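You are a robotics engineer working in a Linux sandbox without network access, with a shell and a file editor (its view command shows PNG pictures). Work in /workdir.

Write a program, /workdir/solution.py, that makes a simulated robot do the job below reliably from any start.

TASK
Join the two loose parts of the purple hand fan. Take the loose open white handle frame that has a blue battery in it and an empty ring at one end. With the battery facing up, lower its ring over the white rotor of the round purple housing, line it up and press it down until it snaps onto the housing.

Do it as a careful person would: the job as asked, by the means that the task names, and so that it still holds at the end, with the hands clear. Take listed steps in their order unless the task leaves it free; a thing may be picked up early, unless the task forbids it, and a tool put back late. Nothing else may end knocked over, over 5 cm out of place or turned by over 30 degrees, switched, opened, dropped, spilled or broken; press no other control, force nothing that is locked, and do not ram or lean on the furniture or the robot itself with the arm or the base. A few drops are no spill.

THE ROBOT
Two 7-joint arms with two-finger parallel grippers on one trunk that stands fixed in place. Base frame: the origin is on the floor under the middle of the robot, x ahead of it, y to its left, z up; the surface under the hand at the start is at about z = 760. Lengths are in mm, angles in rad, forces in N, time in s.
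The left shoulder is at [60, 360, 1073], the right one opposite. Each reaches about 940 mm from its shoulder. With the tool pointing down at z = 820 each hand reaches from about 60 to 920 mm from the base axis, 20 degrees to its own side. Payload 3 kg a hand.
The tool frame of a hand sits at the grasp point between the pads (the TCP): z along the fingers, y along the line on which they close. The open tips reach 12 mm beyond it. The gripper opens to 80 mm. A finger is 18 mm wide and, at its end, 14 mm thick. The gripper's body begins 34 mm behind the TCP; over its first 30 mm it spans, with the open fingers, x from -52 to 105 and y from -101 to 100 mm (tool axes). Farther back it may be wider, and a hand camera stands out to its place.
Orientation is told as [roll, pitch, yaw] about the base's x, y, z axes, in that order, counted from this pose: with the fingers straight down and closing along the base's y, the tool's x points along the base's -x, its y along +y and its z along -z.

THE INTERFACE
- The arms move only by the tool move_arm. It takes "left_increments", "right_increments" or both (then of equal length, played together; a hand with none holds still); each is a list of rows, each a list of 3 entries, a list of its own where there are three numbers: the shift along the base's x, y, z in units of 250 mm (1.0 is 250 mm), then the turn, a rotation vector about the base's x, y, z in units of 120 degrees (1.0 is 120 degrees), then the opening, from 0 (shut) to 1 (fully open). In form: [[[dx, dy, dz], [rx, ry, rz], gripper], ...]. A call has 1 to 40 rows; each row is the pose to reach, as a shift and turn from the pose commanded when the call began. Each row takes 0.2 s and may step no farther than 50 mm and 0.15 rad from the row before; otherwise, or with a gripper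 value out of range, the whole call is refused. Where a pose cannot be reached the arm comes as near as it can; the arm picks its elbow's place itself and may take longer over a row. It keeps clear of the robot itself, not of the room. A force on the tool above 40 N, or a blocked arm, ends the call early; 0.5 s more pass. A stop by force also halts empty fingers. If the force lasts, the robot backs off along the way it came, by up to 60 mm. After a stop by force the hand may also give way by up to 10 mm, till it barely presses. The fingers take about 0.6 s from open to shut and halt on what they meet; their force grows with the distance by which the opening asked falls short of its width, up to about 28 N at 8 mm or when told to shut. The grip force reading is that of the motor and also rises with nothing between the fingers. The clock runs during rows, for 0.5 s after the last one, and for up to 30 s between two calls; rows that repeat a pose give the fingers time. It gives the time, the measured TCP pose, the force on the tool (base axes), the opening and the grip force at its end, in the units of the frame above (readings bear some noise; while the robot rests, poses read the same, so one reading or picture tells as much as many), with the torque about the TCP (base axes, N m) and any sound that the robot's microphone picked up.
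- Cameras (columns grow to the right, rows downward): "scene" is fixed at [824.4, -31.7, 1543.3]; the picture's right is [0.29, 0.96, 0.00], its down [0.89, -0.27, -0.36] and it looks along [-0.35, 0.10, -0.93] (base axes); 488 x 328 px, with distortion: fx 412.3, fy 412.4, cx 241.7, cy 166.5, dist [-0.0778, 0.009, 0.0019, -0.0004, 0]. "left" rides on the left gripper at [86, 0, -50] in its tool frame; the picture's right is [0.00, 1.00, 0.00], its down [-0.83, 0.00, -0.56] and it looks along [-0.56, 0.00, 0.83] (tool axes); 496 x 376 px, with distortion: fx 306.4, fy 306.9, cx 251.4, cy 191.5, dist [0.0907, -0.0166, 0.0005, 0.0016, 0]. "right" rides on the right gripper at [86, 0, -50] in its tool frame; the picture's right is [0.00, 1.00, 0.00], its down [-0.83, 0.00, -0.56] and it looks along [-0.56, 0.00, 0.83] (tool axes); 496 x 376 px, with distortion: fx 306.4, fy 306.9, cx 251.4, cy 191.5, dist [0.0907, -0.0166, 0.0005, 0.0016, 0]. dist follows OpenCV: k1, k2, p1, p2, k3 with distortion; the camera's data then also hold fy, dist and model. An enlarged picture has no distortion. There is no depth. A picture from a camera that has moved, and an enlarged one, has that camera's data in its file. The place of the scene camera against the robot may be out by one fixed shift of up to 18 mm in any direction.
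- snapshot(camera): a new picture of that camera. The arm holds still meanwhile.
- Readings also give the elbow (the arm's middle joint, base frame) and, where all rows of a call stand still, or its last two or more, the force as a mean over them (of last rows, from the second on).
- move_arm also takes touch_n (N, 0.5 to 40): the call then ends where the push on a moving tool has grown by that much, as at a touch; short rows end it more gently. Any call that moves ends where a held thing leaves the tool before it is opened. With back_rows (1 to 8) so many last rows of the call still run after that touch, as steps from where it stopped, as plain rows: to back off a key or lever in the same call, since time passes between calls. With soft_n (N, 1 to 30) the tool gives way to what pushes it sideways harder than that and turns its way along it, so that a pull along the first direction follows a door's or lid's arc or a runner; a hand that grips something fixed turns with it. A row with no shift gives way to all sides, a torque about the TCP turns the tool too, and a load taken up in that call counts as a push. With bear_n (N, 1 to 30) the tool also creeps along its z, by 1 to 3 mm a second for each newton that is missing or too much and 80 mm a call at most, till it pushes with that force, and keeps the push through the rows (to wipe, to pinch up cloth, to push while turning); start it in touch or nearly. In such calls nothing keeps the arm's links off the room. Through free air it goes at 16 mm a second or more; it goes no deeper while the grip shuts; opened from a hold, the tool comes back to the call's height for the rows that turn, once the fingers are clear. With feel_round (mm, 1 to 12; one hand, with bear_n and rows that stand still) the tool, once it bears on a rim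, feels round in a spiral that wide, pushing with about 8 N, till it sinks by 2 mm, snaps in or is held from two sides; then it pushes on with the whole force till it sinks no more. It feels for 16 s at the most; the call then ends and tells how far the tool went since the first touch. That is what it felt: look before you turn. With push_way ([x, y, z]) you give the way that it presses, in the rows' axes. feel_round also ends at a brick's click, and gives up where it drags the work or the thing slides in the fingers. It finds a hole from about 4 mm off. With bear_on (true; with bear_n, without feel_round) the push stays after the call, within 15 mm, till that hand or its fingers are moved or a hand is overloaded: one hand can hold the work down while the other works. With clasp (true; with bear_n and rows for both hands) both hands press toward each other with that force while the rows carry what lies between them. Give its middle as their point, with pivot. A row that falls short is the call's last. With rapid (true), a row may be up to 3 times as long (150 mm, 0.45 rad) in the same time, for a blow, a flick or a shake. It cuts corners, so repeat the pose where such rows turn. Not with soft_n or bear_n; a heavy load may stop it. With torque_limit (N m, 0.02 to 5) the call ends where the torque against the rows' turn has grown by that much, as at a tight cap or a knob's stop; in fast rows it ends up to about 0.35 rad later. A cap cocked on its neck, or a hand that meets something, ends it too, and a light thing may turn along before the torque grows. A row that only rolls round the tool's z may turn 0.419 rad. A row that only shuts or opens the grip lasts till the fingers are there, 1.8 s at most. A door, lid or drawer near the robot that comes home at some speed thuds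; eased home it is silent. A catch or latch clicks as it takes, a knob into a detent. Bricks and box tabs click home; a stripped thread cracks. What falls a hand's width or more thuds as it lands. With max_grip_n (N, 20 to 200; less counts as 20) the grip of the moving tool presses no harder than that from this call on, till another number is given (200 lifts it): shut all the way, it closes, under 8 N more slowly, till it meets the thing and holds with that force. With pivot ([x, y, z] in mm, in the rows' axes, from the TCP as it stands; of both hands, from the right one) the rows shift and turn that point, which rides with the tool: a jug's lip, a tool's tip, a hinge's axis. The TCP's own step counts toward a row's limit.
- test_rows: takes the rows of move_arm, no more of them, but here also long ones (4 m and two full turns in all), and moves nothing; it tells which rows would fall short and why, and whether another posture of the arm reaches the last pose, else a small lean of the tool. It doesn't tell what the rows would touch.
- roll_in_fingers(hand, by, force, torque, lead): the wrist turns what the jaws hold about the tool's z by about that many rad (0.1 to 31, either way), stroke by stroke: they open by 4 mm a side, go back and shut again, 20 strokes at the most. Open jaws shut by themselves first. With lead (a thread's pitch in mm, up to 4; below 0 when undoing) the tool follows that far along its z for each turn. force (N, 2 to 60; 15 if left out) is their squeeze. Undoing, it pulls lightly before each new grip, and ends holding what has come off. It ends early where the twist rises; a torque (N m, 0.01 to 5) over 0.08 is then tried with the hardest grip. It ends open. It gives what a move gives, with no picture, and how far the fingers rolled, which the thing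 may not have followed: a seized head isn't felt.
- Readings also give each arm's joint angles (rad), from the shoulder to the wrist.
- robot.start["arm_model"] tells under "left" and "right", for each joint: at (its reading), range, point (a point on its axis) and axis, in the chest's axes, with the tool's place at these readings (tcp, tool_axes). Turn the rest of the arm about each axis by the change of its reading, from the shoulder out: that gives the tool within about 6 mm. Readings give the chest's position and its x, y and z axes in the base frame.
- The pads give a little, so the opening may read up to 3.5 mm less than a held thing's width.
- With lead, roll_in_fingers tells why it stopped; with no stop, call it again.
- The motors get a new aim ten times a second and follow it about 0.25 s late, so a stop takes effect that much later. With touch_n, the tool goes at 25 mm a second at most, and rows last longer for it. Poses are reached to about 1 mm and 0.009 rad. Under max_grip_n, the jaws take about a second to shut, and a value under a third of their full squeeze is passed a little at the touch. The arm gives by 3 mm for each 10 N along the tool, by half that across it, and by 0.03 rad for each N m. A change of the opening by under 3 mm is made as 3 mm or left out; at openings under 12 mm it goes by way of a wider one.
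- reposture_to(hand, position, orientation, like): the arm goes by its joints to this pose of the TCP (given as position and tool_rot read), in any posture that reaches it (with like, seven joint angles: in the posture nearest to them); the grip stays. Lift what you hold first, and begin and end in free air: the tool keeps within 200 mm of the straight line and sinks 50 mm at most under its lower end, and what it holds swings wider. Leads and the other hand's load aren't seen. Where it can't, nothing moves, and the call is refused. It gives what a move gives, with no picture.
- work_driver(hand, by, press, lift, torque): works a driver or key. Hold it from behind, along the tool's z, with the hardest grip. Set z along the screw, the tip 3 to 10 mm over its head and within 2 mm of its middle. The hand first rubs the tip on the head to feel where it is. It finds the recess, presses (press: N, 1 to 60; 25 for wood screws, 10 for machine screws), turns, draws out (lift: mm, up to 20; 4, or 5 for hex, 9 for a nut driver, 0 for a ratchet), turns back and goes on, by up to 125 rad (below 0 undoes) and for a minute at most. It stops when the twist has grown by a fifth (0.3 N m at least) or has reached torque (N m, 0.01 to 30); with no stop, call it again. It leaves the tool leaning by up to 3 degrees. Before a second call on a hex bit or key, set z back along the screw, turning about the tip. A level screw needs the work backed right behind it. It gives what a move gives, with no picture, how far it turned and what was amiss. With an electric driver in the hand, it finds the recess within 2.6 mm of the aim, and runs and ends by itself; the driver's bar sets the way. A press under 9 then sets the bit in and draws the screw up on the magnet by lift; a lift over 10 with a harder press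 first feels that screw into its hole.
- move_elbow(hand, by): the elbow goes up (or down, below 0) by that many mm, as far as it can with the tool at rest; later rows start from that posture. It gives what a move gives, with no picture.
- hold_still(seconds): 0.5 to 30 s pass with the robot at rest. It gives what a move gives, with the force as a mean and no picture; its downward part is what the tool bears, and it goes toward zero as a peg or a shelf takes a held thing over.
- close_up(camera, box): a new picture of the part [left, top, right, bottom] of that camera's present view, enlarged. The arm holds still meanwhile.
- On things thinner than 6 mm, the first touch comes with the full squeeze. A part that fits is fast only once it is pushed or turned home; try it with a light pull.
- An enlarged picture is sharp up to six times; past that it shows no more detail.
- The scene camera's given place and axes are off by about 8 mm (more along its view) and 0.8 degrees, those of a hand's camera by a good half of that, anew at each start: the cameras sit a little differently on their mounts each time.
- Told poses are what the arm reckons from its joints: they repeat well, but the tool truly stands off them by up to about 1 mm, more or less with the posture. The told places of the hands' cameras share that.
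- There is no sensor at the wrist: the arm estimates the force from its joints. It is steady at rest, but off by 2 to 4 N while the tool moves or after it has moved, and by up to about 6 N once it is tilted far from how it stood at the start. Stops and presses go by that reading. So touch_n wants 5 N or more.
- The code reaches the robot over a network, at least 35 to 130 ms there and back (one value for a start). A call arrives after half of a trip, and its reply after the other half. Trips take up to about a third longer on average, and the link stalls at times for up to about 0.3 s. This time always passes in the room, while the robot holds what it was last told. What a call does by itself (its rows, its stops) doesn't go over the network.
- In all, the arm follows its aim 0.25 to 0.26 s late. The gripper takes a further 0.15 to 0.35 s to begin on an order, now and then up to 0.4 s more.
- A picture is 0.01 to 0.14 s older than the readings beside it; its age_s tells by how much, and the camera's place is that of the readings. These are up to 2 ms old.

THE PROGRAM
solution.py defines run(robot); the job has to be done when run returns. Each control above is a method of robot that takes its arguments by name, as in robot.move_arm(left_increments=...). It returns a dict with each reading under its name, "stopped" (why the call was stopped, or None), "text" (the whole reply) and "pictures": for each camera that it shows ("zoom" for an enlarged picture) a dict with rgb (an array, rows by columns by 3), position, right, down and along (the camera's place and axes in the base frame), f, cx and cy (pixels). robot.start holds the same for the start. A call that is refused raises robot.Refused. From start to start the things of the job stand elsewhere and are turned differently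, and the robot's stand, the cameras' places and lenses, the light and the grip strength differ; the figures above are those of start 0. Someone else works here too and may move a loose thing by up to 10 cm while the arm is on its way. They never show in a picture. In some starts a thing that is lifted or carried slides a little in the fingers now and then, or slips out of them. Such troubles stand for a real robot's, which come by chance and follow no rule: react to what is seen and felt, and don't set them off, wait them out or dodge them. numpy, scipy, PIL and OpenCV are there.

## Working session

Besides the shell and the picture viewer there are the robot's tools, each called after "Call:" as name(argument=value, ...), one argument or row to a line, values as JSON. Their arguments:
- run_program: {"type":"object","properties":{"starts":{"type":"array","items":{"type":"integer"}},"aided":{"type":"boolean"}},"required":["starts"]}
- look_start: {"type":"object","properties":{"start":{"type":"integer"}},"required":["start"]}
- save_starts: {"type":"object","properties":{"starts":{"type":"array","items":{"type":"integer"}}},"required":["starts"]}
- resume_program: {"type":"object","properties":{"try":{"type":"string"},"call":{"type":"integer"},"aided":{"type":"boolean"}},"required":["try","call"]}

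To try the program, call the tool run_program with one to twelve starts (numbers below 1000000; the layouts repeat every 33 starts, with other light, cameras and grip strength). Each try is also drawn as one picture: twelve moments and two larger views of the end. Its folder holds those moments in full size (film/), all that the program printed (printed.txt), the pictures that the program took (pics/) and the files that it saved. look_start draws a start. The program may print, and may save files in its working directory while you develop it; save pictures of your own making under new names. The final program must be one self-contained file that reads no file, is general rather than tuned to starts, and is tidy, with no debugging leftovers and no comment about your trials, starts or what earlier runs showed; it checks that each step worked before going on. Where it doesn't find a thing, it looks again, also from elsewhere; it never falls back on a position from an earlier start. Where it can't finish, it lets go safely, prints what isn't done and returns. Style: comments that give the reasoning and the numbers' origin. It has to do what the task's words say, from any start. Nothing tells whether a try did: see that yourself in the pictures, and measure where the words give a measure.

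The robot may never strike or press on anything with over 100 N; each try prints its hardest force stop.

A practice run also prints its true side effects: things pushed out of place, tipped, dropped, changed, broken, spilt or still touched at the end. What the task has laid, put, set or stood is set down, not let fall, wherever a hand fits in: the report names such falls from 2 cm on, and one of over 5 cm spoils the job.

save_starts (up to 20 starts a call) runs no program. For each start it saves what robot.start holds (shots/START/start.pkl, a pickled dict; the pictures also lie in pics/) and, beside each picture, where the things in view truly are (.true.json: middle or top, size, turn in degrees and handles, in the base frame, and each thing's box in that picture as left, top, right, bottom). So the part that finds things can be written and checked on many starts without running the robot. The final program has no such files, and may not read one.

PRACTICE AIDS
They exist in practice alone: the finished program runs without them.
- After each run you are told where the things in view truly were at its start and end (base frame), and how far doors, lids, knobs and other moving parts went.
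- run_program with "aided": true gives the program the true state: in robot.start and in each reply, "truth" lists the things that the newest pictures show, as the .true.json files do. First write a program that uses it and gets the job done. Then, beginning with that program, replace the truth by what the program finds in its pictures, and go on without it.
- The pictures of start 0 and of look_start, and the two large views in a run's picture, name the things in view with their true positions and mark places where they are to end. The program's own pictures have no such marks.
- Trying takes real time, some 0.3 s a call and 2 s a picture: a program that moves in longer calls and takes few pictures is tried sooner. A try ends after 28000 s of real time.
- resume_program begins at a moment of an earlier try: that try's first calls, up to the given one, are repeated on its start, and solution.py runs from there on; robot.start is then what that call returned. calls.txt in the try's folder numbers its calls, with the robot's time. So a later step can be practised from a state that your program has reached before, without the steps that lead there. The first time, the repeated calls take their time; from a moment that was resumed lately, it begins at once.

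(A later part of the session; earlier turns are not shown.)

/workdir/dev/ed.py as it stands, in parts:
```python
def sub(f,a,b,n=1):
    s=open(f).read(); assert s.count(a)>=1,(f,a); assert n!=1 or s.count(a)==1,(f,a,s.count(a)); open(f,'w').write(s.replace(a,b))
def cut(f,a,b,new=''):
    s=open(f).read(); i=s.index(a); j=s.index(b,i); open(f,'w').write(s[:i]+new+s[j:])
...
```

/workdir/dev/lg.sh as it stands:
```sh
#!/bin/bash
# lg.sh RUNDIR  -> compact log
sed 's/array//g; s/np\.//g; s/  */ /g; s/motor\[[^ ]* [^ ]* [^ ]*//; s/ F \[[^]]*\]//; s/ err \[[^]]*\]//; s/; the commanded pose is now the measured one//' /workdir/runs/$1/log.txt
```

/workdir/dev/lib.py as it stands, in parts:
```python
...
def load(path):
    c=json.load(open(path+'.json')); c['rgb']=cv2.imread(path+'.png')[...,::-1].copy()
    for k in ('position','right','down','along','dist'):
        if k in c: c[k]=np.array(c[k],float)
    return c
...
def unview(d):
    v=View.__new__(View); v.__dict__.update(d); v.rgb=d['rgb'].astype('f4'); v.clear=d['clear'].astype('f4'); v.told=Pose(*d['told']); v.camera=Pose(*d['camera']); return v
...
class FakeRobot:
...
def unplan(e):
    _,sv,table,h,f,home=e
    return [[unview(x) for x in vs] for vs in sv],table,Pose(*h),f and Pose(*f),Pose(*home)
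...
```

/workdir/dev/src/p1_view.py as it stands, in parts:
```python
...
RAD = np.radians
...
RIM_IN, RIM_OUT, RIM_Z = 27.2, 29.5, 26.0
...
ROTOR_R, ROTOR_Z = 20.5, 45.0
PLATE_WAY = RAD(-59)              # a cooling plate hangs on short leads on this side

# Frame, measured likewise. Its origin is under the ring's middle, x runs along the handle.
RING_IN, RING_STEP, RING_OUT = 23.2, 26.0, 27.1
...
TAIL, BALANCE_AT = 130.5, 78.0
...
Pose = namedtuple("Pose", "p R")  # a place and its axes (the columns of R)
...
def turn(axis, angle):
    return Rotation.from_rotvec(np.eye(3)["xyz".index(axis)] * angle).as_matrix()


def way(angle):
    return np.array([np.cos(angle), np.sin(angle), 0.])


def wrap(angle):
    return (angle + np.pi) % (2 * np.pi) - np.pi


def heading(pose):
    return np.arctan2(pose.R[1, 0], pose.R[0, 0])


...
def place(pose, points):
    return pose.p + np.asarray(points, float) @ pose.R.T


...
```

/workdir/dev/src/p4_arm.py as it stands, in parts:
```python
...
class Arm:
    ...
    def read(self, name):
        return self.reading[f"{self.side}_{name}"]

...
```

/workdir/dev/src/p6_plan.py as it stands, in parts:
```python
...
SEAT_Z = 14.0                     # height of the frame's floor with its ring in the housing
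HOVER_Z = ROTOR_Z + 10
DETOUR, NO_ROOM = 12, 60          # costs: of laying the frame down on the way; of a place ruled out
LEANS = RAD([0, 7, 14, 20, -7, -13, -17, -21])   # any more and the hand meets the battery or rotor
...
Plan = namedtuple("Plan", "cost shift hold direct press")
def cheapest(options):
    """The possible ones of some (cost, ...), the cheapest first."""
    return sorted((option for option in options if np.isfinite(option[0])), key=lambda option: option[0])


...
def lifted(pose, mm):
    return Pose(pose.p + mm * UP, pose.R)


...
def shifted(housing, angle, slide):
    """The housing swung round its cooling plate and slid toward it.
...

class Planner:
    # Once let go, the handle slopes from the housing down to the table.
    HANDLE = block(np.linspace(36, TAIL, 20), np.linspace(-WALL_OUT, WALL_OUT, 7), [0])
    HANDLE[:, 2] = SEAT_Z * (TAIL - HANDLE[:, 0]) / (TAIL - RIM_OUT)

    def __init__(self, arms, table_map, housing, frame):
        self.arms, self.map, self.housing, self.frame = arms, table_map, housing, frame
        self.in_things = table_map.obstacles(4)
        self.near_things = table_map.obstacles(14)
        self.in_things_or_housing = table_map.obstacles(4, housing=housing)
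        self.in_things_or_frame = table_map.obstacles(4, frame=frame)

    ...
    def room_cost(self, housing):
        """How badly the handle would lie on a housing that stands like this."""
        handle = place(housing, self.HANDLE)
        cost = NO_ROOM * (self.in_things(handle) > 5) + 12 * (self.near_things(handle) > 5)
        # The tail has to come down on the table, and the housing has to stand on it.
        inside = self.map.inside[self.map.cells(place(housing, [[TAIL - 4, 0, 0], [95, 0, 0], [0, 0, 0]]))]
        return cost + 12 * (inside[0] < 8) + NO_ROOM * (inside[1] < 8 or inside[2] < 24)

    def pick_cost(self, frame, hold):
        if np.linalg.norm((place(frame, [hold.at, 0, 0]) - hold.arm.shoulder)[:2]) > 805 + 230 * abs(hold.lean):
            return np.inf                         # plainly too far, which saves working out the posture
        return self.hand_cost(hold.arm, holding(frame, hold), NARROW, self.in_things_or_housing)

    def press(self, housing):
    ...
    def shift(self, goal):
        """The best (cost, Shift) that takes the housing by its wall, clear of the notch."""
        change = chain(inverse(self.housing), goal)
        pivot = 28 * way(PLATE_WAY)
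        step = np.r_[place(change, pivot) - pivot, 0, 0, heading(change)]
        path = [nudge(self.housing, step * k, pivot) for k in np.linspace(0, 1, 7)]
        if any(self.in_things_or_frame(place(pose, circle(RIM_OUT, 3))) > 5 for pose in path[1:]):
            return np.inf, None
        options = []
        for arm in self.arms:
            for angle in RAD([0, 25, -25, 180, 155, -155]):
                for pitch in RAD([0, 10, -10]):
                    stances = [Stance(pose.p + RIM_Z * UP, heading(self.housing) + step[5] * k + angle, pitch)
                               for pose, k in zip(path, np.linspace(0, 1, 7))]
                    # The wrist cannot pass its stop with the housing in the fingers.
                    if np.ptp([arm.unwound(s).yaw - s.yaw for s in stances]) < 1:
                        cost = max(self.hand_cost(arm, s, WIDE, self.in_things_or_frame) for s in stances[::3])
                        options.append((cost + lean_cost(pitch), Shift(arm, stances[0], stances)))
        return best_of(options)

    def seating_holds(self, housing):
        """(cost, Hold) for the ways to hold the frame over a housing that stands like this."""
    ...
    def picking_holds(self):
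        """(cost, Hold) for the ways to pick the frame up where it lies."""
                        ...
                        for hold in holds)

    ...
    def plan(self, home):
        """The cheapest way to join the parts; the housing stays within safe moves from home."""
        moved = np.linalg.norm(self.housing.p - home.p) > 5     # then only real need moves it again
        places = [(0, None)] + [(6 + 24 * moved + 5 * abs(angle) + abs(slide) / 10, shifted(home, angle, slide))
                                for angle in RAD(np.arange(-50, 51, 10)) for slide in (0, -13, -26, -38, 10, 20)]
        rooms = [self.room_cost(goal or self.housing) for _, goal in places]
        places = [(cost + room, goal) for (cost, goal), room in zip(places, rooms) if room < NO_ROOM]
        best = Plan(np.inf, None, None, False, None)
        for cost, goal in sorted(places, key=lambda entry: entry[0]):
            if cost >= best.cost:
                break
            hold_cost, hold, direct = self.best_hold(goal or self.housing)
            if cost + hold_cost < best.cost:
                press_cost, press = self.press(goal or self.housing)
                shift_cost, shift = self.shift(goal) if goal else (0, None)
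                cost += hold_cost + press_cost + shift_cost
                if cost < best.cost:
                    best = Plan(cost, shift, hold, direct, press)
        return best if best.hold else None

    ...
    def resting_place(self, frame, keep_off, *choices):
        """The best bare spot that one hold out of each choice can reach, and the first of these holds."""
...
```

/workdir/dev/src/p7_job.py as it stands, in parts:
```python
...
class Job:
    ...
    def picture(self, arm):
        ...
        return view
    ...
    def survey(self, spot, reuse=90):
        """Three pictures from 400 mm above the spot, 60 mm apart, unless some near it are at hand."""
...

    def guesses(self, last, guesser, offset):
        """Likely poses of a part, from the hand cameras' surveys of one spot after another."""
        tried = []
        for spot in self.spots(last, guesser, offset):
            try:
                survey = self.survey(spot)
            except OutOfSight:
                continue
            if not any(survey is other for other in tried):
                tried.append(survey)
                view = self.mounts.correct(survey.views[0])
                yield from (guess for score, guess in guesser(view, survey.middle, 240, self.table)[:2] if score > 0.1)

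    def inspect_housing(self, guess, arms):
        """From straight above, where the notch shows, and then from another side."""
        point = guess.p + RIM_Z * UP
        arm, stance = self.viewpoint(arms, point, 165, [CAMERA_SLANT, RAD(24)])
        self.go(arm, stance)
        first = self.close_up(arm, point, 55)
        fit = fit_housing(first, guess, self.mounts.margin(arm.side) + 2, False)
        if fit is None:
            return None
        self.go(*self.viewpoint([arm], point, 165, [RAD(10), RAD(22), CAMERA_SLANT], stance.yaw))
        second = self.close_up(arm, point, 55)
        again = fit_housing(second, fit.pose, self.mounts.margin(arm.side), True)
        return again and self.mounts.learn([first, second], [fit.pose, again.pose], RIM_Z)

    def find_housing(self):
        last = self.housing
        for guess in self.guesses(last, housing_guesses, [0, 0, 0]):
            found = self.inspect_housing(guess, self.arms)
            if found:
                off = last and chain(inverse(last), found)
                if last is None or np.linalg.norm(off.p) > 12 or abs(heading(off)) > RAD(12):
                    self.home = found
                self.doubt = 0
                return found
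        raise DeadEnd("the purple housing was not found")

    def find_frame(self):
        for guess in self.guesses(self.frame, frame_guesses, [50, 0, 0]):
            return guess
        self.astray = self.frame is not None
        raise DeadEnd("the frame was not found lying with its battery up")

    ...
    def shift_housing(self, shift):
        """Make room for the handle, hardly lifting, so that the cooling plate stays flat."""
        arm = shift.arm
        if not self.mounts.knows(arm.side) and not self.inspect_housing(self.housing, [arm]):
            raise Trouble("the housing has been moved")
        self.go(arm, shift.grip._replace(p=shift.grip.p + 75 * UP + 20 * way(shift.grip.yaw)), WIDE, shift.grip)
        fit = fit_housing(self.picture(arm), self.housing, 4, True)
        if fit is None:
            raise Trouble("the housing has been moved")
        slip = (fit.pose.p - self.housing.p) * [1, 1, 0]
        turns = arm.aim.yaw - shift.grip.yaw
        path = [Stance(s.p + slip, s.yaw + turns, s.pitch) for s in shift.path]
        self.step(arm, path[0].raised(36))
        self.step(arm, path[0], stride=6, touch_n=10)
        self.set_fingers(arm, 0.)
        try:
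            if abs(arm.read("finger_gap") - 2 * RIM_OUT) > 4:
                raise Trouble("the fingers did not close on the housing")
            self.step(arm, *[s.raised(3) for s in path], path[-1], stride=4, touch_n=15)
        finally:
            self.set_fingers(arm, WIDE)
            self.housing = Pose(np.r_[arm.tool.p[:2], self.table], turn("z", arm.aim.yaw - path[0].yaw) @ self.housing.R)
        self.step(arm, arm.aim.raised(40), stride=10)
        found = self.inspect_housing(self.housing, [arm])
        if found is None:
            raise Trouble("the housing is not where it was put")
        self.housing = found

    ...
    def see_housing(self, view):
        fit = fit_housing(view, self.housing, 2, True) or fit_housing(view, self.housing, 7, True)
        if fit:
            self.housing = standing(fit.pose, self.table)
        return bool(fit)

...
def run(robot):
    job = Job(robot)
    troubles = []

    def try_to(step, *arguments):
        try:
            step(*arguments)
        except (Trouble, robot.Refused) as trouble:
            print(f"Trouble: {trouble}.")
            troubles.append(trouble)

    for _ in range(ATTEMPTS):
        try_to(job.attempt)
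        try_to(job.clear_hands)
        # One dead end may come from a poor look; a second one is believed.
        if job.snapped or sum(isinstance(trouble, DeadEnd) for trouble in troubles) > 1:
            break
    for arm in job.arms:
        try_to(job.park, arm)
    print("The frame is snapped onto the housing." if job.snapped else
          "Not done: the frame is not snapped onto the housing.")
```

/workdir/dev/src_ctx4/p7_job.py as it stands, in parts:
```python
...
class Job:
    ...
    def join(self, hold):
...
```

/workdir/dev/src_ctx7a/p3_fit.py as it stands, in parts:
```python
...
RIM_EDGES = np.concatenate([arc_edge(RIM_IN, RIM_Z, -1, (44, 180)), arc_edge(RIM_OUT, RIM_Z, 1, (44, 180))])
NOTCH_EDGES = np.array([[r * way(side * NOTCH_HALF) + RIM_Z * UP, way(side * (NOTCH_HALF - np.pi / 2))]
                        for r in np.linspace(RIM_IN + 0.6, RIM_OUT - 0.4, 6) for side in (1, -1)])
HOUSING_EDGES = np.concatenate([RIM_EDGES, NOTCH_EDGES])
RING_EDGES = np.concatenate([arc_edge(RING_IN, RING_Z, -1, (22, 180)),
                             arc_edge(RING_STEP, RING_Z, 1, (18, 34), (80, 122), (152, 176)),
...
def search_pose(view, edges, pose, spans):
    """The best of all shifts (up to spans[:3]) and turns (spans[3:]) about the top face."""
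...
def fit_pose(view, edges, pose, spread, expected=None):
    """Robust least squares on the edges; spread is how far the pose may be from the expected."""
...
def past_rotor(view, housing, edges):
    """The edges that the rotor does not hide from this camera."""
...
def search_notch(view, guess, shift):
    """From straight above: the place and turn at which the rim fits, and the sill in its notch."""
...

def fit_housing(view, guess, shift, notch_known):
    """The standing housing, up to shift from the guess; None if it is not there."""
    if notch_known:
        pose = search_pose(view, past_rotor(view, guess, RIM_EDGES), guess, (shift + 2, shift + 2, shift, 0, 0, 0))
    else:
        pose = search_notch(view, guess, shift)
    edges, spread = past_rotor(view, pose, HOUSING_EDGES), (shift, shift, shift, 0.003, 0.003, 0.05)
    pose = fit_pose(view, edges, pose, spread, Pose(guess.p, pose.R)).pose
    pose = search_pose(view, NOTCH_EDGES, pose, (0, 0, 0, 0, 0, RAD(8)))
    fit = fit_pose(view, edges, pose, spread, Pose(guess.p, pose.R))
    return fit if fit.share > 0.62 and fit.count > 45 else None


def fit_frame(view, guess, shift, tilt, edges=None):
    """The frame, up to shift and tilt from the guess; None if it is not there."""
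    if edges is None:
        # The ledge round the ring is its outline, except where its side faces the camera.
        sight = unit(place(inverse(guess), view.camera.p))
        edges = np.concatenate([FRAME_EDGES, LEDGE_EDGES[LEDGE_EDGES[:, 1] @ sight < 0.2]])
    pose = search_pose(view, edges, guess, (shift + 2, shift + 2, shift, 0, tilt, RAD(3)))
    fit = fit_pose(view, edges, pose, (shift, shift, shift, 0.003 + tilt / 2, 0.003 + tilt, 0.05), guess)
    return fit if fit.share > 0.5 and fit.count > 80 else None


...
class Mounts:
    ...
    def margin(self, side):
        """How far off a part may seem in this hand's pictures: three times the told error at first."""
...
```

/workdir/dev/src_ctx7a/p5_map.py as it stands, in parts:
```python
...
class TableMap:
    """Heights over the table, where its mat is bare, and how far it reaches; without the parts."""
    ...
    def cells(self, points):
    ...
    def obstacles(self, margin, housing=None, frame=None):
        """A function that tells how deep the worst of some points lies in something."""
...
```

```bash
cd /workdir; python - <<'E'
import cv2,glob
a=cv2.imread('runs/032_start86/pics/000_scene.png'); fs=sorted(glob.glob('runs/032_start86/pics/*scene.png')); print(fs)
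b=cv2.imread(fs[1]) if len(fs)>1 else a
import numpy as np
cv2.imwrite('dev/m.png',cv2.resize(np.vstack([a,b]),None,fx=1.7,fy=1.7,interpolation=cv2.INTER_CUBIC))
E
dev/lg.sh 032_start86 | sed -n '41,80p' | grep -v " move" | cut -c1-170
```

```text
['runs/032_start86/pics/000_scene.png', 'runs/032_start86/pics/017_scene.png', 'runs/032_start86/pics/080_scene.png']
recover_frame t 79.1 cpu 27
survey t 79.1 cpu 27
 battery None
 battery None
 battery None
 battery None
look_round t 87.9 cpu 28
survey t 87.9 cpu 28
inspect_housing t 92.8 cpu 28
 fit_housing guess [587.21 184.44 759.9 0. 0. 0. ] -> (([586.98, 186.5 , 759.69, 0. , 0.01, 175.35]), 0.95, 196)
 fit_housing guess [586.98 186.5 759.69 0. 0.01 175.35] -> (([586.87, 186.88, 760.33, 0.02, -0.03, 175.33]), 0.98, 190)
 learn [586.98 186.64 759.76 0. 0. 175.34] L [-1.9 -1.35 -2.05 0.03 -0.04 0. ] R [ 0. -0. -0. 0. 0. -0.] table 759.76
survey t 99.9 cpu 29
survey t 109.7 cpu 30
survey t 116.3 cpu 30
survey t 120.8 cpu 30
survey t 129.9 cpu 31
```

View /workdir/dev/m.png

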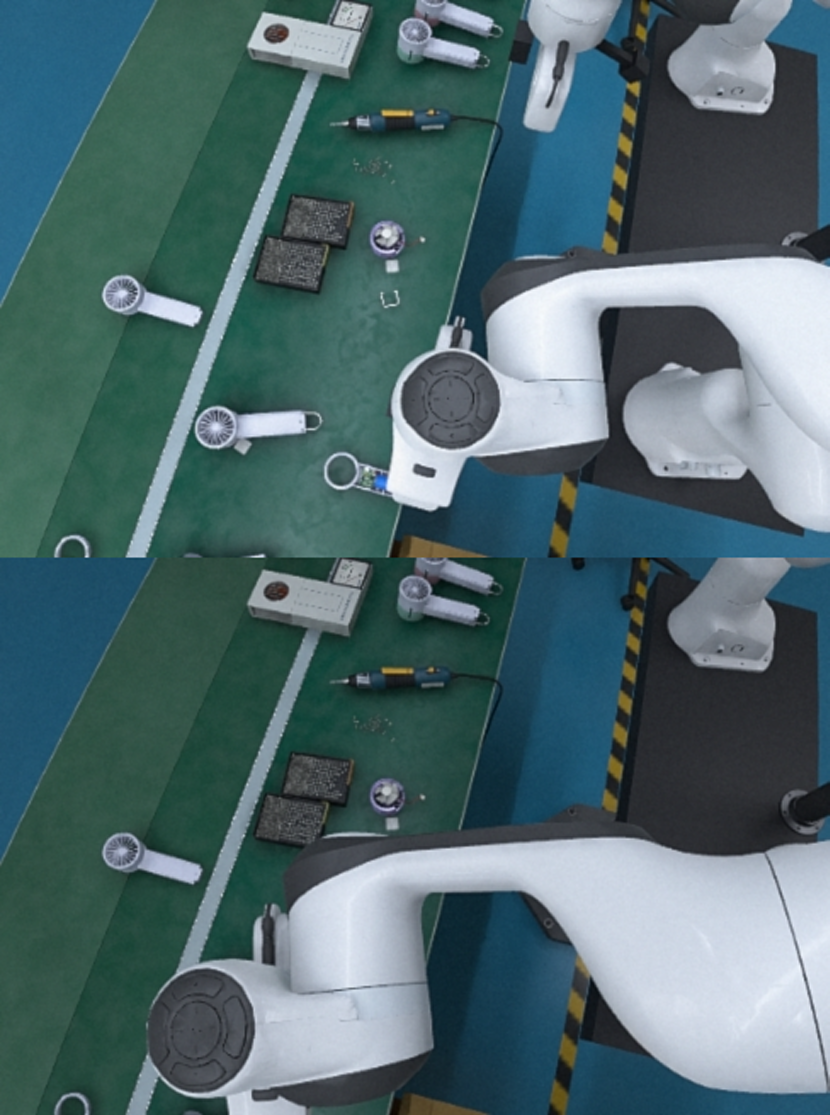

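```bash
cd /workdir; cat dev/lg.sh; cat > dev/t_yaw.py <<'E'
import glob,re,sys,os,numpy as np
R={'first':[],'second':[],'held':[],'grip':[]}
for a in sys.argv[1:]:
  for d in sorted(glob.glob('/workdir/runs/%s'%a)):
    if not os.path.exists(d+'/log.txt'): continue
    L=open(d+'/log.txt').read().split('\n'); ph=None; ty=None; n=0
    for l in L:
        m=re.search(r'motor\[[^]]*\]/(-?[\d.]+)/',l)
        if m: ty=float(m.group(1))-90
        if l and not l.startswith(' '):
            ph=l.split()[0]; n=0
        if 'fit_housing' in l and 'array' in l and ty is not None:
            v=[float(x) for x in re.search(r'array\(\[([^]]*)\]',l).group(1).split(',')]
            k={'inspect_housing':['first','second'][min(n,1)],'line_up':'held'}.get(ph,'grip'); n+=1
            R[k].append(((v[5]-ty+180)%360-180,os.path.basename(d)))
for k,v in R.items():
    e=np.array([x[0] for x in v]); print(k,len(e),'mean %.2f'%np.median(e),np.percentile(abs(e),[50,90,97,100]).round(1),[(round(a,1),b) for a,b in v if abs(a)>2][:14])
E
python dev/t_yaw.py '032*' '029*' '028*' '031*' '02[0-7]*'
```

```text
#!/bin/bash
# lg.sh RUNDIR  -> compact log
sed 's/array//g; s/np\.//g; s/  */ /g; s/motor\[[^ ]* [^ ]* [^ ]*//; s/ F \[[^]]*\]//; s/ err \[[^]]*\]//; s/; the commanded pose is now the measured one//' /workdir/runs/$1/log.txt
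first 231 mean 0.01 [0.2 0.7 0.9 5.1] [(2.7, '023_start4'), (2.7, '023_start4'), (2.5, '023_start4'), (5.1, '027_start27')]
second 231 mean -0.05 [0.3 0.8 1.  9. ] [(8.5, '032_start86'), (5.8, '021_start4'), (9.0, '024_start16'), (4.2, '025_start17')]
held 163 mean -0.02 [0.3 0.7 1.5 5.7] [(3.7, '032_start88'), (5.7, '032_start88'), (-3.3, '032_start88'), (2.2, '032_start88')]
grip 39 mean -0.07 [0.3 0.7 0.8 0.8] []
```

```bash
cd /workdir; for d in 027_start27 023_start4; do echo $d; grep -n "fit_housing\|motor\[\|^inspect\|^look" runs/$d/log.txt | sed 's/array//g; s/  */ /g; s/move.*motor/motor/; s/handl.*//; s/guess \[[^]]*\]//' | awk '{k=$0; sub(/^[0-9]*:/,"",k); if(k!=p) print; p=k}' | cut -c1-130 | head -40; done
```

```text
027_start27
1:look_round t None cpu 0
3: motor[716.0, -221.0, 773.0]/-128.0/0
6: motor[716.0, -221.0, 773.0]/-128.0/0 
7:inspect_housing t 10.0 cpu 1
8: motor[716.0, -221.0, 773.0]/-128.0/0
9: fit_housing  -> (([ 712.8 , -218.97, 754.77, 0. , 0.01, 141.78]), 0.99, 196)
10: motor[716.0, -221.0, 773.0]/-128.0/0 
11: fit_housing  -> (([ 715.52, -224.11, 753.51, 0.04, 0.03, 140.97]), 0.95, 186)
14: motor[716.0, -221.0, 773.0]/-128.0/0
15: motor[716.0, -221.0, 773.0]/-128.0/0 
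33: motor[718.0, -223.0, 773.0]/-128.0/0 
36:look_round t 61.2 cpu 10
38: motor[718.0, -223.0, 773.0]/-128.0/0
40: motor[718.0, -223.0, 773.0]/-128.0/0 
43:inspect_housing t 75.0 cpu 11
44: motor[718.0, -223.0, 773.0]/-128.0/0 
45: fit_housing  -> None
47: motor[718.0, -223.0, 773.0]/-128.0/0
50: motor[718.0, -223.0, 773.0]/-128.0/0 
53:inspect_housing t 89.4 cpu 13
54: motor[718.0, -223.0, 773.0]/-128.0/0 
55: fit_housing  -> (([ 719.56, -223.75, 754.78, 0. , 0. , 147.11]), 0.79, 196)
56: motor[718.0, -223.0, 773.0]/-128.0/0 
57: fit_housing  -> (([ 718.51, -222.96, 760.59, 0.03, -0.01, 141.54]), 0.71, 185)
61: motor[718.0, -223.0, 773.0]/-128.0/0 
77:look_round t 127.3 cpu 23
79: motor[718.0, -223.0, 773.0]/-128.0/0 
82:inspect_housing t 131.8 cpu 23
83: motor[718.0, -223.0, 773.0]/-128.0/0 
84: fit_housing  -> None
86: motor[718.0, -223.0, 773.0]/-128.0/0 
97:inspect_housing t 153.2 cpu 25
98: motor[718.0, -223.0, 773.0]/-128.0/0 
99: fit_housing  -> None
101: motor[718.0, -223.0, 773.0]/-128.0/0 
112: motor[718.0, -223.0, 773.0]/-128.0/0
113: motor[718.0, -223.0, 773.0]/-128.0/0 
114:inspect_housing t 181.6 cpu 27
115: motor[718.0, -223.0, 773.0]/-128.0/0 
116: fit_housing  -> None
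023_start4
1:look_round t None cpu 0
3: motor[735.0, -70.0, 773.0]/-91.0/0
4: motor[735.0, -70.0, 773.0]/-91.0/0 
7:inspect_housing t 10.2 cpu 1
8: motor[735.0, -70.0, 773.0]/-91.0/0 
9: fit_housing  -> (([730.18, -66.8 , 753.96, -0.01, 0. , 178.69]), 0.97, 196)
10: motor[735.0, -70.0, 773.0]/-91.0/0 
11: fit_housing  -> (([733.42, -73.07, 753. , -0.01, -0.04, 178.76]), 0.89, 186)
14: motor[735.0, -70.0, 773.0]/-91.0/0
15: motor[735.0, -70.0, 773.0]/-91.0/0 
22: motor[735.0, -70.0, 773.0]/-91.0/0
23: motor[735.0, -70.0, 773.0]/-91.0/0 
25: fit_housing  -> (([733.78, -69.86, 758.32, -0.03, 0.03, 178.78]), 0.93, 196)
26: motor[735.0, -70.0, 773.0]/-91.0/0 
29: motor[742.0, -64.0, 773.0]/-72.0/0 
32:inspect_housing t 60.9 cpu 11
33: motor[742.0, -64.0, 773.0]/-72.0/0 
34: fit_housing  -> (([ 742.4 , -64.04, 758.21, -0. , 0.01, -160.99]), 0.94, 196)
35: motor[742.0, -64.0, 773.0]/-72.0/0 
36: fit_housing  -> (([ 741.68, -63.14, 757.86, 0.05, 0.01, -161.6 ]), 0.93, 196)
40: motor[742.0, -64.0, 773.0]/-72.0/0
41: motor[742.0, -64.0, 773.0]/-72.0/0 
55: fit_housing  -> (([ 741.48, -63.6 , 758.83, -0.01, 0.01, -161.33]), 0.88, 95)
56: motor[742.0, -64.0, 773.0]/-72.0/0 
58: fit_housing  -> (([ 741.39, -63.58, 759.08, -0. , 0.01, -161.38]), 0.89, 99)
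59: motor[742.0, -64.0, 773.0]/-72.0/0 
62: motor[743.0, -64.0, 773.0]/-72.0/0 
63: motor[743.0, -63.0, 774.0]/-72.0/3 
65: motor[743.0, -64.0, 814.0]/-73.0/4 
68: fit_housing  -> None
70: motor[743.0, -64.0, 813.0]/-73.0/4 
75: motor[739.0, -56.0, 778.0]/-76.0/10 
81:look_round t 119.8 cpu 16
83: motor[739.0, -56.0, 778.0]/-76.0/10
85: motor[739.0, -56.0, 778.0]/-76.0/10 
88:inspect_housing t 132.7 cpu 16
89: motor[739.0, -56.0, 778.0]/-76.0/10 
90: fit_housing  -> (([ 739.24, -56.31, 762.18, -0. , 0. , -163.28]), 0.87, 196)
91: motor[739.0, -56.0, 778.0]/-76.0/10 
93: fit_housing  -> None
```

```bash
cd /workdir; cp -r dev/src dev/src_ctx8a; cat dev/ed.py; python - <<'E'
exec(open('dev/ed.py').read())
cut(F,'def fit_housing(view, guess, shift, notch_known):','def fit_frame(','''def fit_housing(view, guess, shift, from_above=False):
    """The standing housing, up to shift from the guess; None if it is not there.

    The notch shows well only from straight above; seen from elsewhere, the guess keeps its turn.
    """
    if from_above:
        pose = search_notch(view, guess, shift)
    else:
        pose = search_pose(view, past_rotor(view, guess, RIM_EDGES), guess, (shift + 2, shift + 2, shift, 0, 0, 0))
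    edges, spread = past_rotor(view, pose, RIM_EDGES), (shift, shift, shift, 0.003, 0.003, 0.05)
    pose = fit_pose(view, edges, pose, spread, Pose(guess.p, pose.R)).pose
    if from_above:
        pose = search_pose(view, NOTCH_EDGES, pose, (0, 0, 0, 0, 0, RAD(8)))
        edges = np.concatenate([edges, NOTCH_EDGES])
    fit = fit_pose(view, edges, pose, spread, Pose(guess.p, pose.R))
    return fit if fit.share > 0.62 and fit.count > 45 else None


''')
sub(F,'HOUSING_EDGES = np.concatenate([RIM_EDGES, NOTCH_EDGES])\n','')
sub(J,'self.mounts.margin(arm.side) + 2, False)','self.mounts.margin(arm.side) + 2, from_above=True)')
sub(J,'fit_housing(second, fit.pose, self.mounts.margin(arm.side), True)','fit_housing(second, fit.pose, self.mounts.margin(arm.side))')
sub(J,'fit_housing(self.picture(arm), self.housing, 4, True)','fit_housing(self.picture(arm), self.housing, 4)')
sub(J,'fit_housing(view, self.housing, 2, True) or fit_housing(view, self.housing, 7, True)','fit_housing(view, self.housing, 2) or fit_housing(view, self.housing, 7)')
E
grep -n "def fit_frame" -B3 dev/src/p3_fit.py
cat > dev/t_hfit.py <<'E'
exec(open('dev/lib.py').read())
from multiprocessing import Pool
def one(d):
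    out=[]
    for i,e in enumerate(pickle.load(open(d+'/log.pkl','rb'))):
        if e[0]!='fit_housing': continue
        _,v,g,a,r=e
        n=fit_housing(unview(v),Pose(*g),a[0],not a[1])
        if (n is None)!=(r is None): out.append((d[-11:],i,'FLIP',r and r[1:],n and n[1:],a))
        elif n: out.append((d[-11:],i,np.linalg.norm((n.pose.p-r[0][0])[:2]),np.degrees(wrap(heading(n.pose)-heading(Pose(*r[0])))),n.share-r[1],a[1],np.degrees(wrap(heading(n.pose)-heading(Pose(*g)))),n.count))
    return out
ds=[d for a in sys.argv[1:] for d in sorted(glob.glob('/workdir/runs/%s'%a))]
with Pool(4) as p: R=[x for l in p.imap(one,ds) for x in l]
for r in R:
    if r[2]=='FLIP' or r[2]>0.3 or abs(r[3])>1.5: print(r)
G=[r for r in R if r[2]!='FLIP']
for k in (True,False):
    a=np.array([r[2:5]+r[6:] for r in G if r[5]==k]); print(k,len(a),np.percentile(abs(a),[0,50,95,100],axis=0))
E
OMP_NUM_THREADS=1 python dev/t_hfit.py '032*' '029*' '031*'
```

```text
def sub(f,a,b,n=1):
    s=open(f).read(); assert s.count(a)>=1,(f,a); assert n!=1 or s.count(a)==1,(f,a,s.count(a)); open(f,'w').write(s.replace(a,b))
def cut(f,a,b,new=''):
    s=open(f).read(); i=s.index(a); j=s.index(b,i); open(f,'w').write(s[:i]+new+s[j:])
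V,C,F,A,M,P,J=['/workdir/dev/src/'+n for n in 'p1_view.py p2_coarse.py p3_fit.py p4_arm.py p5_map.py p6_plan.py p7_job.py'.split()]
X,D='/workdir/dev/x_exp.py','/workdir/dev/x_debug.py'
168-    return fit if fit.share > 0.62 and fit.count > 45 else None
169-
170-
171:def fit_frame(view, guess, shift, tilt, edges=None):
('032_start86', 1, np.float64(0.011952142495070942), np.float64(-8.181746183228482), np.float64(0.05902777777777779), True, np.float64(-9.311980873290723e-06), 180)
('032_start86', 15, np.float64(0.012680333257380902), np.float64(2.000019362409221), np.float64(-0.015728977616454864), True, np.float64(0.0010080236058387045), 58)
('032_start88', 7, np.float64(2.7587045199365697e-08), np.float64(-2.9999999749069417), np.float64(0.0), True, np.float64(0.00011177646001694926), 103)
('032_start88', 9, np.float64(0.00040759854042428324), np.float64(-1.9999462393573681), np.float64(0.012185833968012205), True, np.float64(0.0001095723989793443), 104)
('032_start88', 11, np.float64(0.0004032942716323679), np.float64(9.044637144214732), np.float64(0.016016016016015988), True, np.float64(-9.151567933864902e-05), 108)
('032_start88', 13, np.float64(0.005539160749207152), np.float64(-4.000028565747361), np.float64(-0.008984725965857976), True, np.float64(8.490482941257886e-05), 106)
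('032_start88', 25, np.float64(0.005983145574783677), np.float64(-2.274545932776277), np.float64(-0.0024159776656286214), True, np.float64(-0.0003726704448410799), 134)
True 169 [[  0.     0.     0.     0.    57.  ]
 [  0.02   0.11   0.01   0.   172.  ]
 [  0.12   0.77   0.03   0.   184.  ]
 [  0.23   9.04   0.06   0.   184.  ]]
False 90 [[  0.     0.     0.     0.02 196.  ]
 [  0.     0.09   0.    95.03 196.  ]
 [  0.     0.15   0.03 175.03 196.  ]
 [  0.     0.22   0.03 179.58 196.  ]]
```

```bash
cd /workdir; python - <<'E'
exec(open('dev/lib.py').read())
h=Pose(np.zeros(3),np.eye(3))
for nm,pt in (('anchor',[30,-6,0]),('rigid',61*way(RAD(-12))),('centre',[0,0,0])):
  print(nm)
  for a in range(-50,51,10): print('%4d'%a,[int(round(np.linalg.norm(place(shifted(h,RAD(a),s),pt)-pt))) for s in (0,-13,-26,-38,10,20)])
E
```

```text
anchor
 -50 [20, 7, 6, 18, 30, 40]
 -40 [16, 3, 10, 22, 26, 36]
 -30 [12, 1, 14, 26, 22, 32]
 -20 [8, 5, 18, 30, 18, 28]
 -10 [4, 9, 22, 34, 14, 24]
   0 [0, 13, 26, 38, 10, 20]
  10 [4, 17, 30, 42, 6, 16]
  20 [8, 21, 34, 45, 5, 13]
  30 [12, 24, 37, 49, 7, 12]
  40 [16, 28, 40, 52, 10, 12]
  50 [20, 31, 43, 54, 15, 15]
rigid
 -50 [39, 31, 27, 28, 47, 56]
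 -40 [32, 23, 19, 23, 40, 49]
 -30 [24, 15, 14, 22, 33, 42]
 -20 [16, 7, 14, 25, 26, 35]
 -10 [8, 6, 19, 31, 18, 28]
   0 [0, 13, 26, 38, 10, 20]
  10 [8, 21, 34, 46, 3, 12]
  20 [16, 29, 42, 54, 6, 4]
  30 [24, 37, 50, 62, 14, 4]
  40 [32, 45, 58, 70, 22, 12]
  50 [39, 52, 65, 77, 30, 20]
centre
 -50 [24, 22, 27, 35, 29, 37]
 -40 [19, 19, 26, 36, 24, 32]
 -30 [14, 17, 26, 37, 20, 28]
 -20 [10, 15, 26, 38, 15, 24]
 -10 [5, 13, 26, 38, 12, 21]
   0 [0, 13, 26, 38, 10, 20]
  10 [5, 13, 26, 38, 12, 21]
  20 [10, 15, 26, 38, 15, 24]
  30 [14, 17, 26, 37, 20, 28]
  40 [19, 19, 26, 36, 24, 32]
  50 [24, 22, 27, 35, 29, 37]
```

```bash
cd /workdir; python - <<'E'
exec(open('dev/ed.py').read())
sub(P,'DETOUR, NO_ROOM = 12, 60          # costs: of laying the frame down on the way; of a place ruled out',
      'DETOUR, TIGHT = 12, 60            # costs: of laying the frame down on the way; of very little room')
sub(P,'''class Planner:
''','''def shift_cost(home, angle, slide):
    """The motor's plug is dragged like the middle of its lead, and must stay within 50 mm of its place."""
    drag = np.linalg.norm(place(shifted(home, angle, slide), LEAD_MIDDLE) - place(home, LEAD_MIDDLE))
    return 6 + 5 * abs(angle) + abs(slide) / 10 + 3 * max(drag - 34, 0)


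class Planner:
''')
sub(V,'''PLATE_WAY = RAD(-59)              # a cooling plate hangs on short leads on this side
''','''PLATE_WAY = RAD(-59)              # a cooling plate hangs on short leads on this side
LEAD_MIDDLE = (45, -10, 0)        # and the motor's plug on a longer one here
''')
sub(P,'''        self.in_things = table_map.obstacles(4)
''','''        self.on_things = table_map.obstacles(0)
        self.in_things = table_map.obstacles(4)
''')
cut(P,'''        handle = place(housing, self.HANDLE)
''','''    def pick_cost''','''        # The tail has to come down on the table, and the housing has to stand on it.
        inside = self.map.inside[self.map.cells(place(housing, [[TAIL - 4, 0, 0], [95, 0, 0], [0, 0, 0]]))]
        level = place(lifted(housing, SEAT_Z), self.HANDLE * [1, 1, 0])
        if inside[1] < 8 or inside[2] < 24 or self.on_things(level) > 0:
            return np.inf
        handle = place(housing, self.HANDLE)
        return TIGHT * (self.in_things(handle) > 5) + 12 * (self.near_things(handle) > 5) + 12 * (inside[0] < 8)

''')
sub(P,'for pitch in RAD([0, 10, -10]):','for pitch in RAD([0, 10, -10, 18]):')
cut(P,'''        places = [(0, None)] + [''','''            if cost >= best.cost''','''        places = [(0, None)] + [(24 * moved + shift_cost(home, angle, slide), shifted(home, angle, slide))
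                                for angle in RAD(np.arange(-50, 51, 10)) for slide in (0, -13, -26, -38, 10, 20)]
        best = Plan(np.inf, None, None, False, None)
        for cost, goal in cheapest((cost + self.room_cost(goal or self.housing), goal) for cost, goal in places):
''')
sub(P,'''                shift_cost, shift = self.shift(goal) if goal else (0, None)
                cost += hold_cost + press_cost + shift_cost
''','''                grip_cost, shift = self.shift(goal) if goal else (0, None)
                cost += hold_cost + press_cost + grip_cost
''')
sub(J,'def guesses(self, last, guesser, offset):','def guesses(self, last, guesser, offset, least):')
sub(J,'''                yield from (guess for score, guess in guesser(view, survey.middle, 240, self.table)[:2] if score > 0.1)
''','''                found = guesser(view, survey.middle, 240, self.table)
                yield from (guess for score, guess in found[:2] if score > least)
''')
sub(J,'self.guesses(last, housing_guesses, [0, 0, 0])','self.guesses(last, housing_guesses, [0, 0, 0], 0.1)')
sub(J,'''        for guess in self.guesses(self.frame, frame_guesses, [50, 0, 0]):
''','''        # In full view the frame scores about 0.5, other round things under 0.2.
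        for guess in self.guesses(self.frame, frame_guesses, [50, 0, 0], 0.2):
''')
sub(J,'''        # One dead end may come from a poor look; a second one is believed.
        if job.snapped or sum(isinstance(trouble, DeadEnd) for trouble in troubles) > 1:''','''        # A dead end may come from a poor look; only the third one is believed.
        if job.snapped or sum(isinstance(trouble, DeadEnd) for trouble in troubles) == 3:''')
E
cat > dev/t_plans_all.py <<'E'
exec(open('dev/lib.py').read())
import time
from multiprocessing import Pool
def one(d):
  out=[]; seen=set()
  for i,e in enumerate([e for e in pickle.load(open(d+'/log.pkl','rb')) if e[0]=='plan']):
    sv,table,h,f,home=unplan(e); key=float(sv[0][0].rgb.sum())
    if key in seen: continue
    seen.add(key)
    M=TableMap(sv,table,h,f)
    r=FakeRobot(int(d.split('start')[1])%33); arms=[Arm(r,'left'),Arm(r,'right')]
    t=time.process_time(); s=os.path.basename(d)+'(L%d) #%d'%(int(d.split('start')[1])%33,i)
    for _ in range(4):
        P=Planner(arms,M,h,f); p=P.plan(home)
        if p is None: s+=' NOPLAN'; break
        if p.shift:
            a,b=p.shift.path[0],p.shift.path[-1]; h=Pose(np.r_[b.p[:2],table],turn('z',b.yaw-a.yaw)@h.R)
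            s+=f' shift({p.shift.arm.side[0]}{np.degrees(a.pitch):.0f},{np.linalg.norm(b.p-a.p):.0f}mm,{np.degrees(b.yaw-a.yaw):.0f}deg,drag{np.linalg.norm(place(h,LEAD_MIDDLE)-place(home,LEAD_MIDDLE)):.0f},c{p.cost:.0f})'
        elif not p.direct:
            spot,hold=P.resting_place(f,RIM_OUT+15,P.picking_holds()[:6],P.seating_holds(h)[:6])
            if spot is None: s+=' NOREST'; break
            s+=f' relay({hold.arm.side[0]}{np.degrees(hold.lean):.0f}@{hold.at:.0f},{np.linalg.norm(spot.p-f.p):.0f}mm,{np.degrees(wrap(heading(spot)-heading(f))):.0f}deg)'; f=spot
        else: s+=f' join({p.hold.arm.side[0]}{np.degrees(p.hold.lean):.0f},c{p.cost:.0f},room{P.room_cost(h)})'; break
    out.append(s+f' {time.process_time()-t:.0f}s')
  return '\n'.join(out)
ds=[d for a in sys.argv[1:] for d in sorted(glob.glob('/workdir/runs/%s'%a))]
with Pool(4) as p:
    for l in p.imap(one,ds): print(l)
E
OMP_NUM_THREADS=1 python dev/t_plans_all.py '032*' '031_start7' '029*'
```

```text
032_start78(L12) #0 shift(r18,20mm,0deg,drag20,c29) relay(l7@84,161mm,0deg) join(r0,c4,room0) 14s
032_start78(L12) #2 shift(r18,20mm,-0deg,drag20,c17) join(r0,c4,room0) 13s
032_start78(L12) #3 shift(r18,20mm,-0deg,drag20,c17) join(r0,c4,room0) 10s
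032_start79(L13) #0 shift(r0,22mm,50deg,drag41,c64) relay(l0@84,157mm,-90deg) join(r-13,c18,room12) 6s
032_start80(L14) #0 shift(r10,15mm,20deg,drag2,c96) relay(l0@84,67mm,90deg) join(r0,c73,room72) 7s
032_start80(L14) #1 shift(r-10,25mm,40deg,drag13,c28) relay(l0@84,67mm,90deg) join(r0,c2,room0) 6s
032_start81(L15) #0 shift(l0,5mm,-10deg,drag6,c7) join(r0,c0,room0) 1s
032_start82(L16) #0 shift(r10,12mm,-10deg,drag16,c21) relay(l7@84,54mm,60deg) join(r0,c0,room0) 6s
032_start83(L17) #0 join(r7,c2,room0) 0s
032_start84(L18) #0 shift(r0,14mm,30deg,drag17,c11) join(l7,c3,room0) 3s
032_start85(L19) #0 shift(r0,12mm,-10deg,drag16,c15) join(l20,c7,room0) 2s
032_start86(L20) #0 join(l-17,c9,room0) 1s
032_start86(L20) #1 join(l-7,c1,room0) 0s
032_start87(L21) #0 relay(l0@98,50mm,75deg) join(r0,c0,room0) 5s
032_start88(L22) #0 join(r-7,c2,room0) 0s
032_start88(L22) #1 shift(r0,14mm,30deg,drag17,c9) join(r0,c0,room0) 1s
032_start89(L23) #0 join(r0,c0,room0) 0s
031_start7(L7) #0 relay(l0@84,65mm,90deg) join(r0,c2,room0) 4s
031_start7(L7) #2 NOPLAN 3s
031_start7(L7) #3 join(r-7,c2,room0) 0s
029_start66(L0) #0 shift(l0,10mm,20deg,drag12,c8) join(r0,c0,room0) 1s
029_start67(L1) #0 shift(r0,15mm,20deg,drag25,c21) relay(l0@84,65mm,90deg) join(r0,c0,room0) 4s
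029_start67(L1) #2 join(r20,c3,room0) 0s
029_start67(L1) #3 join(r14,c3,room0) 0s
029_start68(L2) #0 shift(r0,24mm,50deg,drag28,c36) relay(l7@84,141mm,0deg) join(r-7,c13,room12) 3s
029_start69(L3) #0 relay(l14@98,202mm,0deg) join(r-13,c6,room0) 4s
029_start69(L3) #1 join(r-7,c4,room0) 0s
029_start69(L3) #2 join(r-7,c4,room0) 0s
029_start70(L4) #0 shift(r0,10mm,20deg,drag12,c10) join(l7,c3,room0) 1s
029_start71(L5) #0 relay(l14@98,93mm,15deg) join(r0,c0,room0) 9s
029_start72(L6) #0 shift(r0,14mm,30deg,drag17,c9) join(r0,c0,room0) 1s
029_start73(L7) #0 relay(l0@84,67mm,90deg) join(r0,c2,room0) 5s
029_start73(L7) #1 shift(l0,15mm,30deg,drag17,c11) join(r14,c2,room0) 3s
029_start73(L7) #3 join(r7,c1,room0) 0s
029_start74(L8) #0 relay(l0@84,65mm,90deg) join(r0,c1,room0) 4s
029_start75(L9) #0 join(r0,c0,room0) 0s
029_start75(L9) #1 join(r0,c0,room0) 0s
029_start75(L9) #2 join(r0,c0,room0) 0s
029_start76(L10) #0 join(l7,c4,room0) 0s
029_start77(L11) #0 relay(l14@112,141mm,0deg) join(r0,c0,room0) 7s
```

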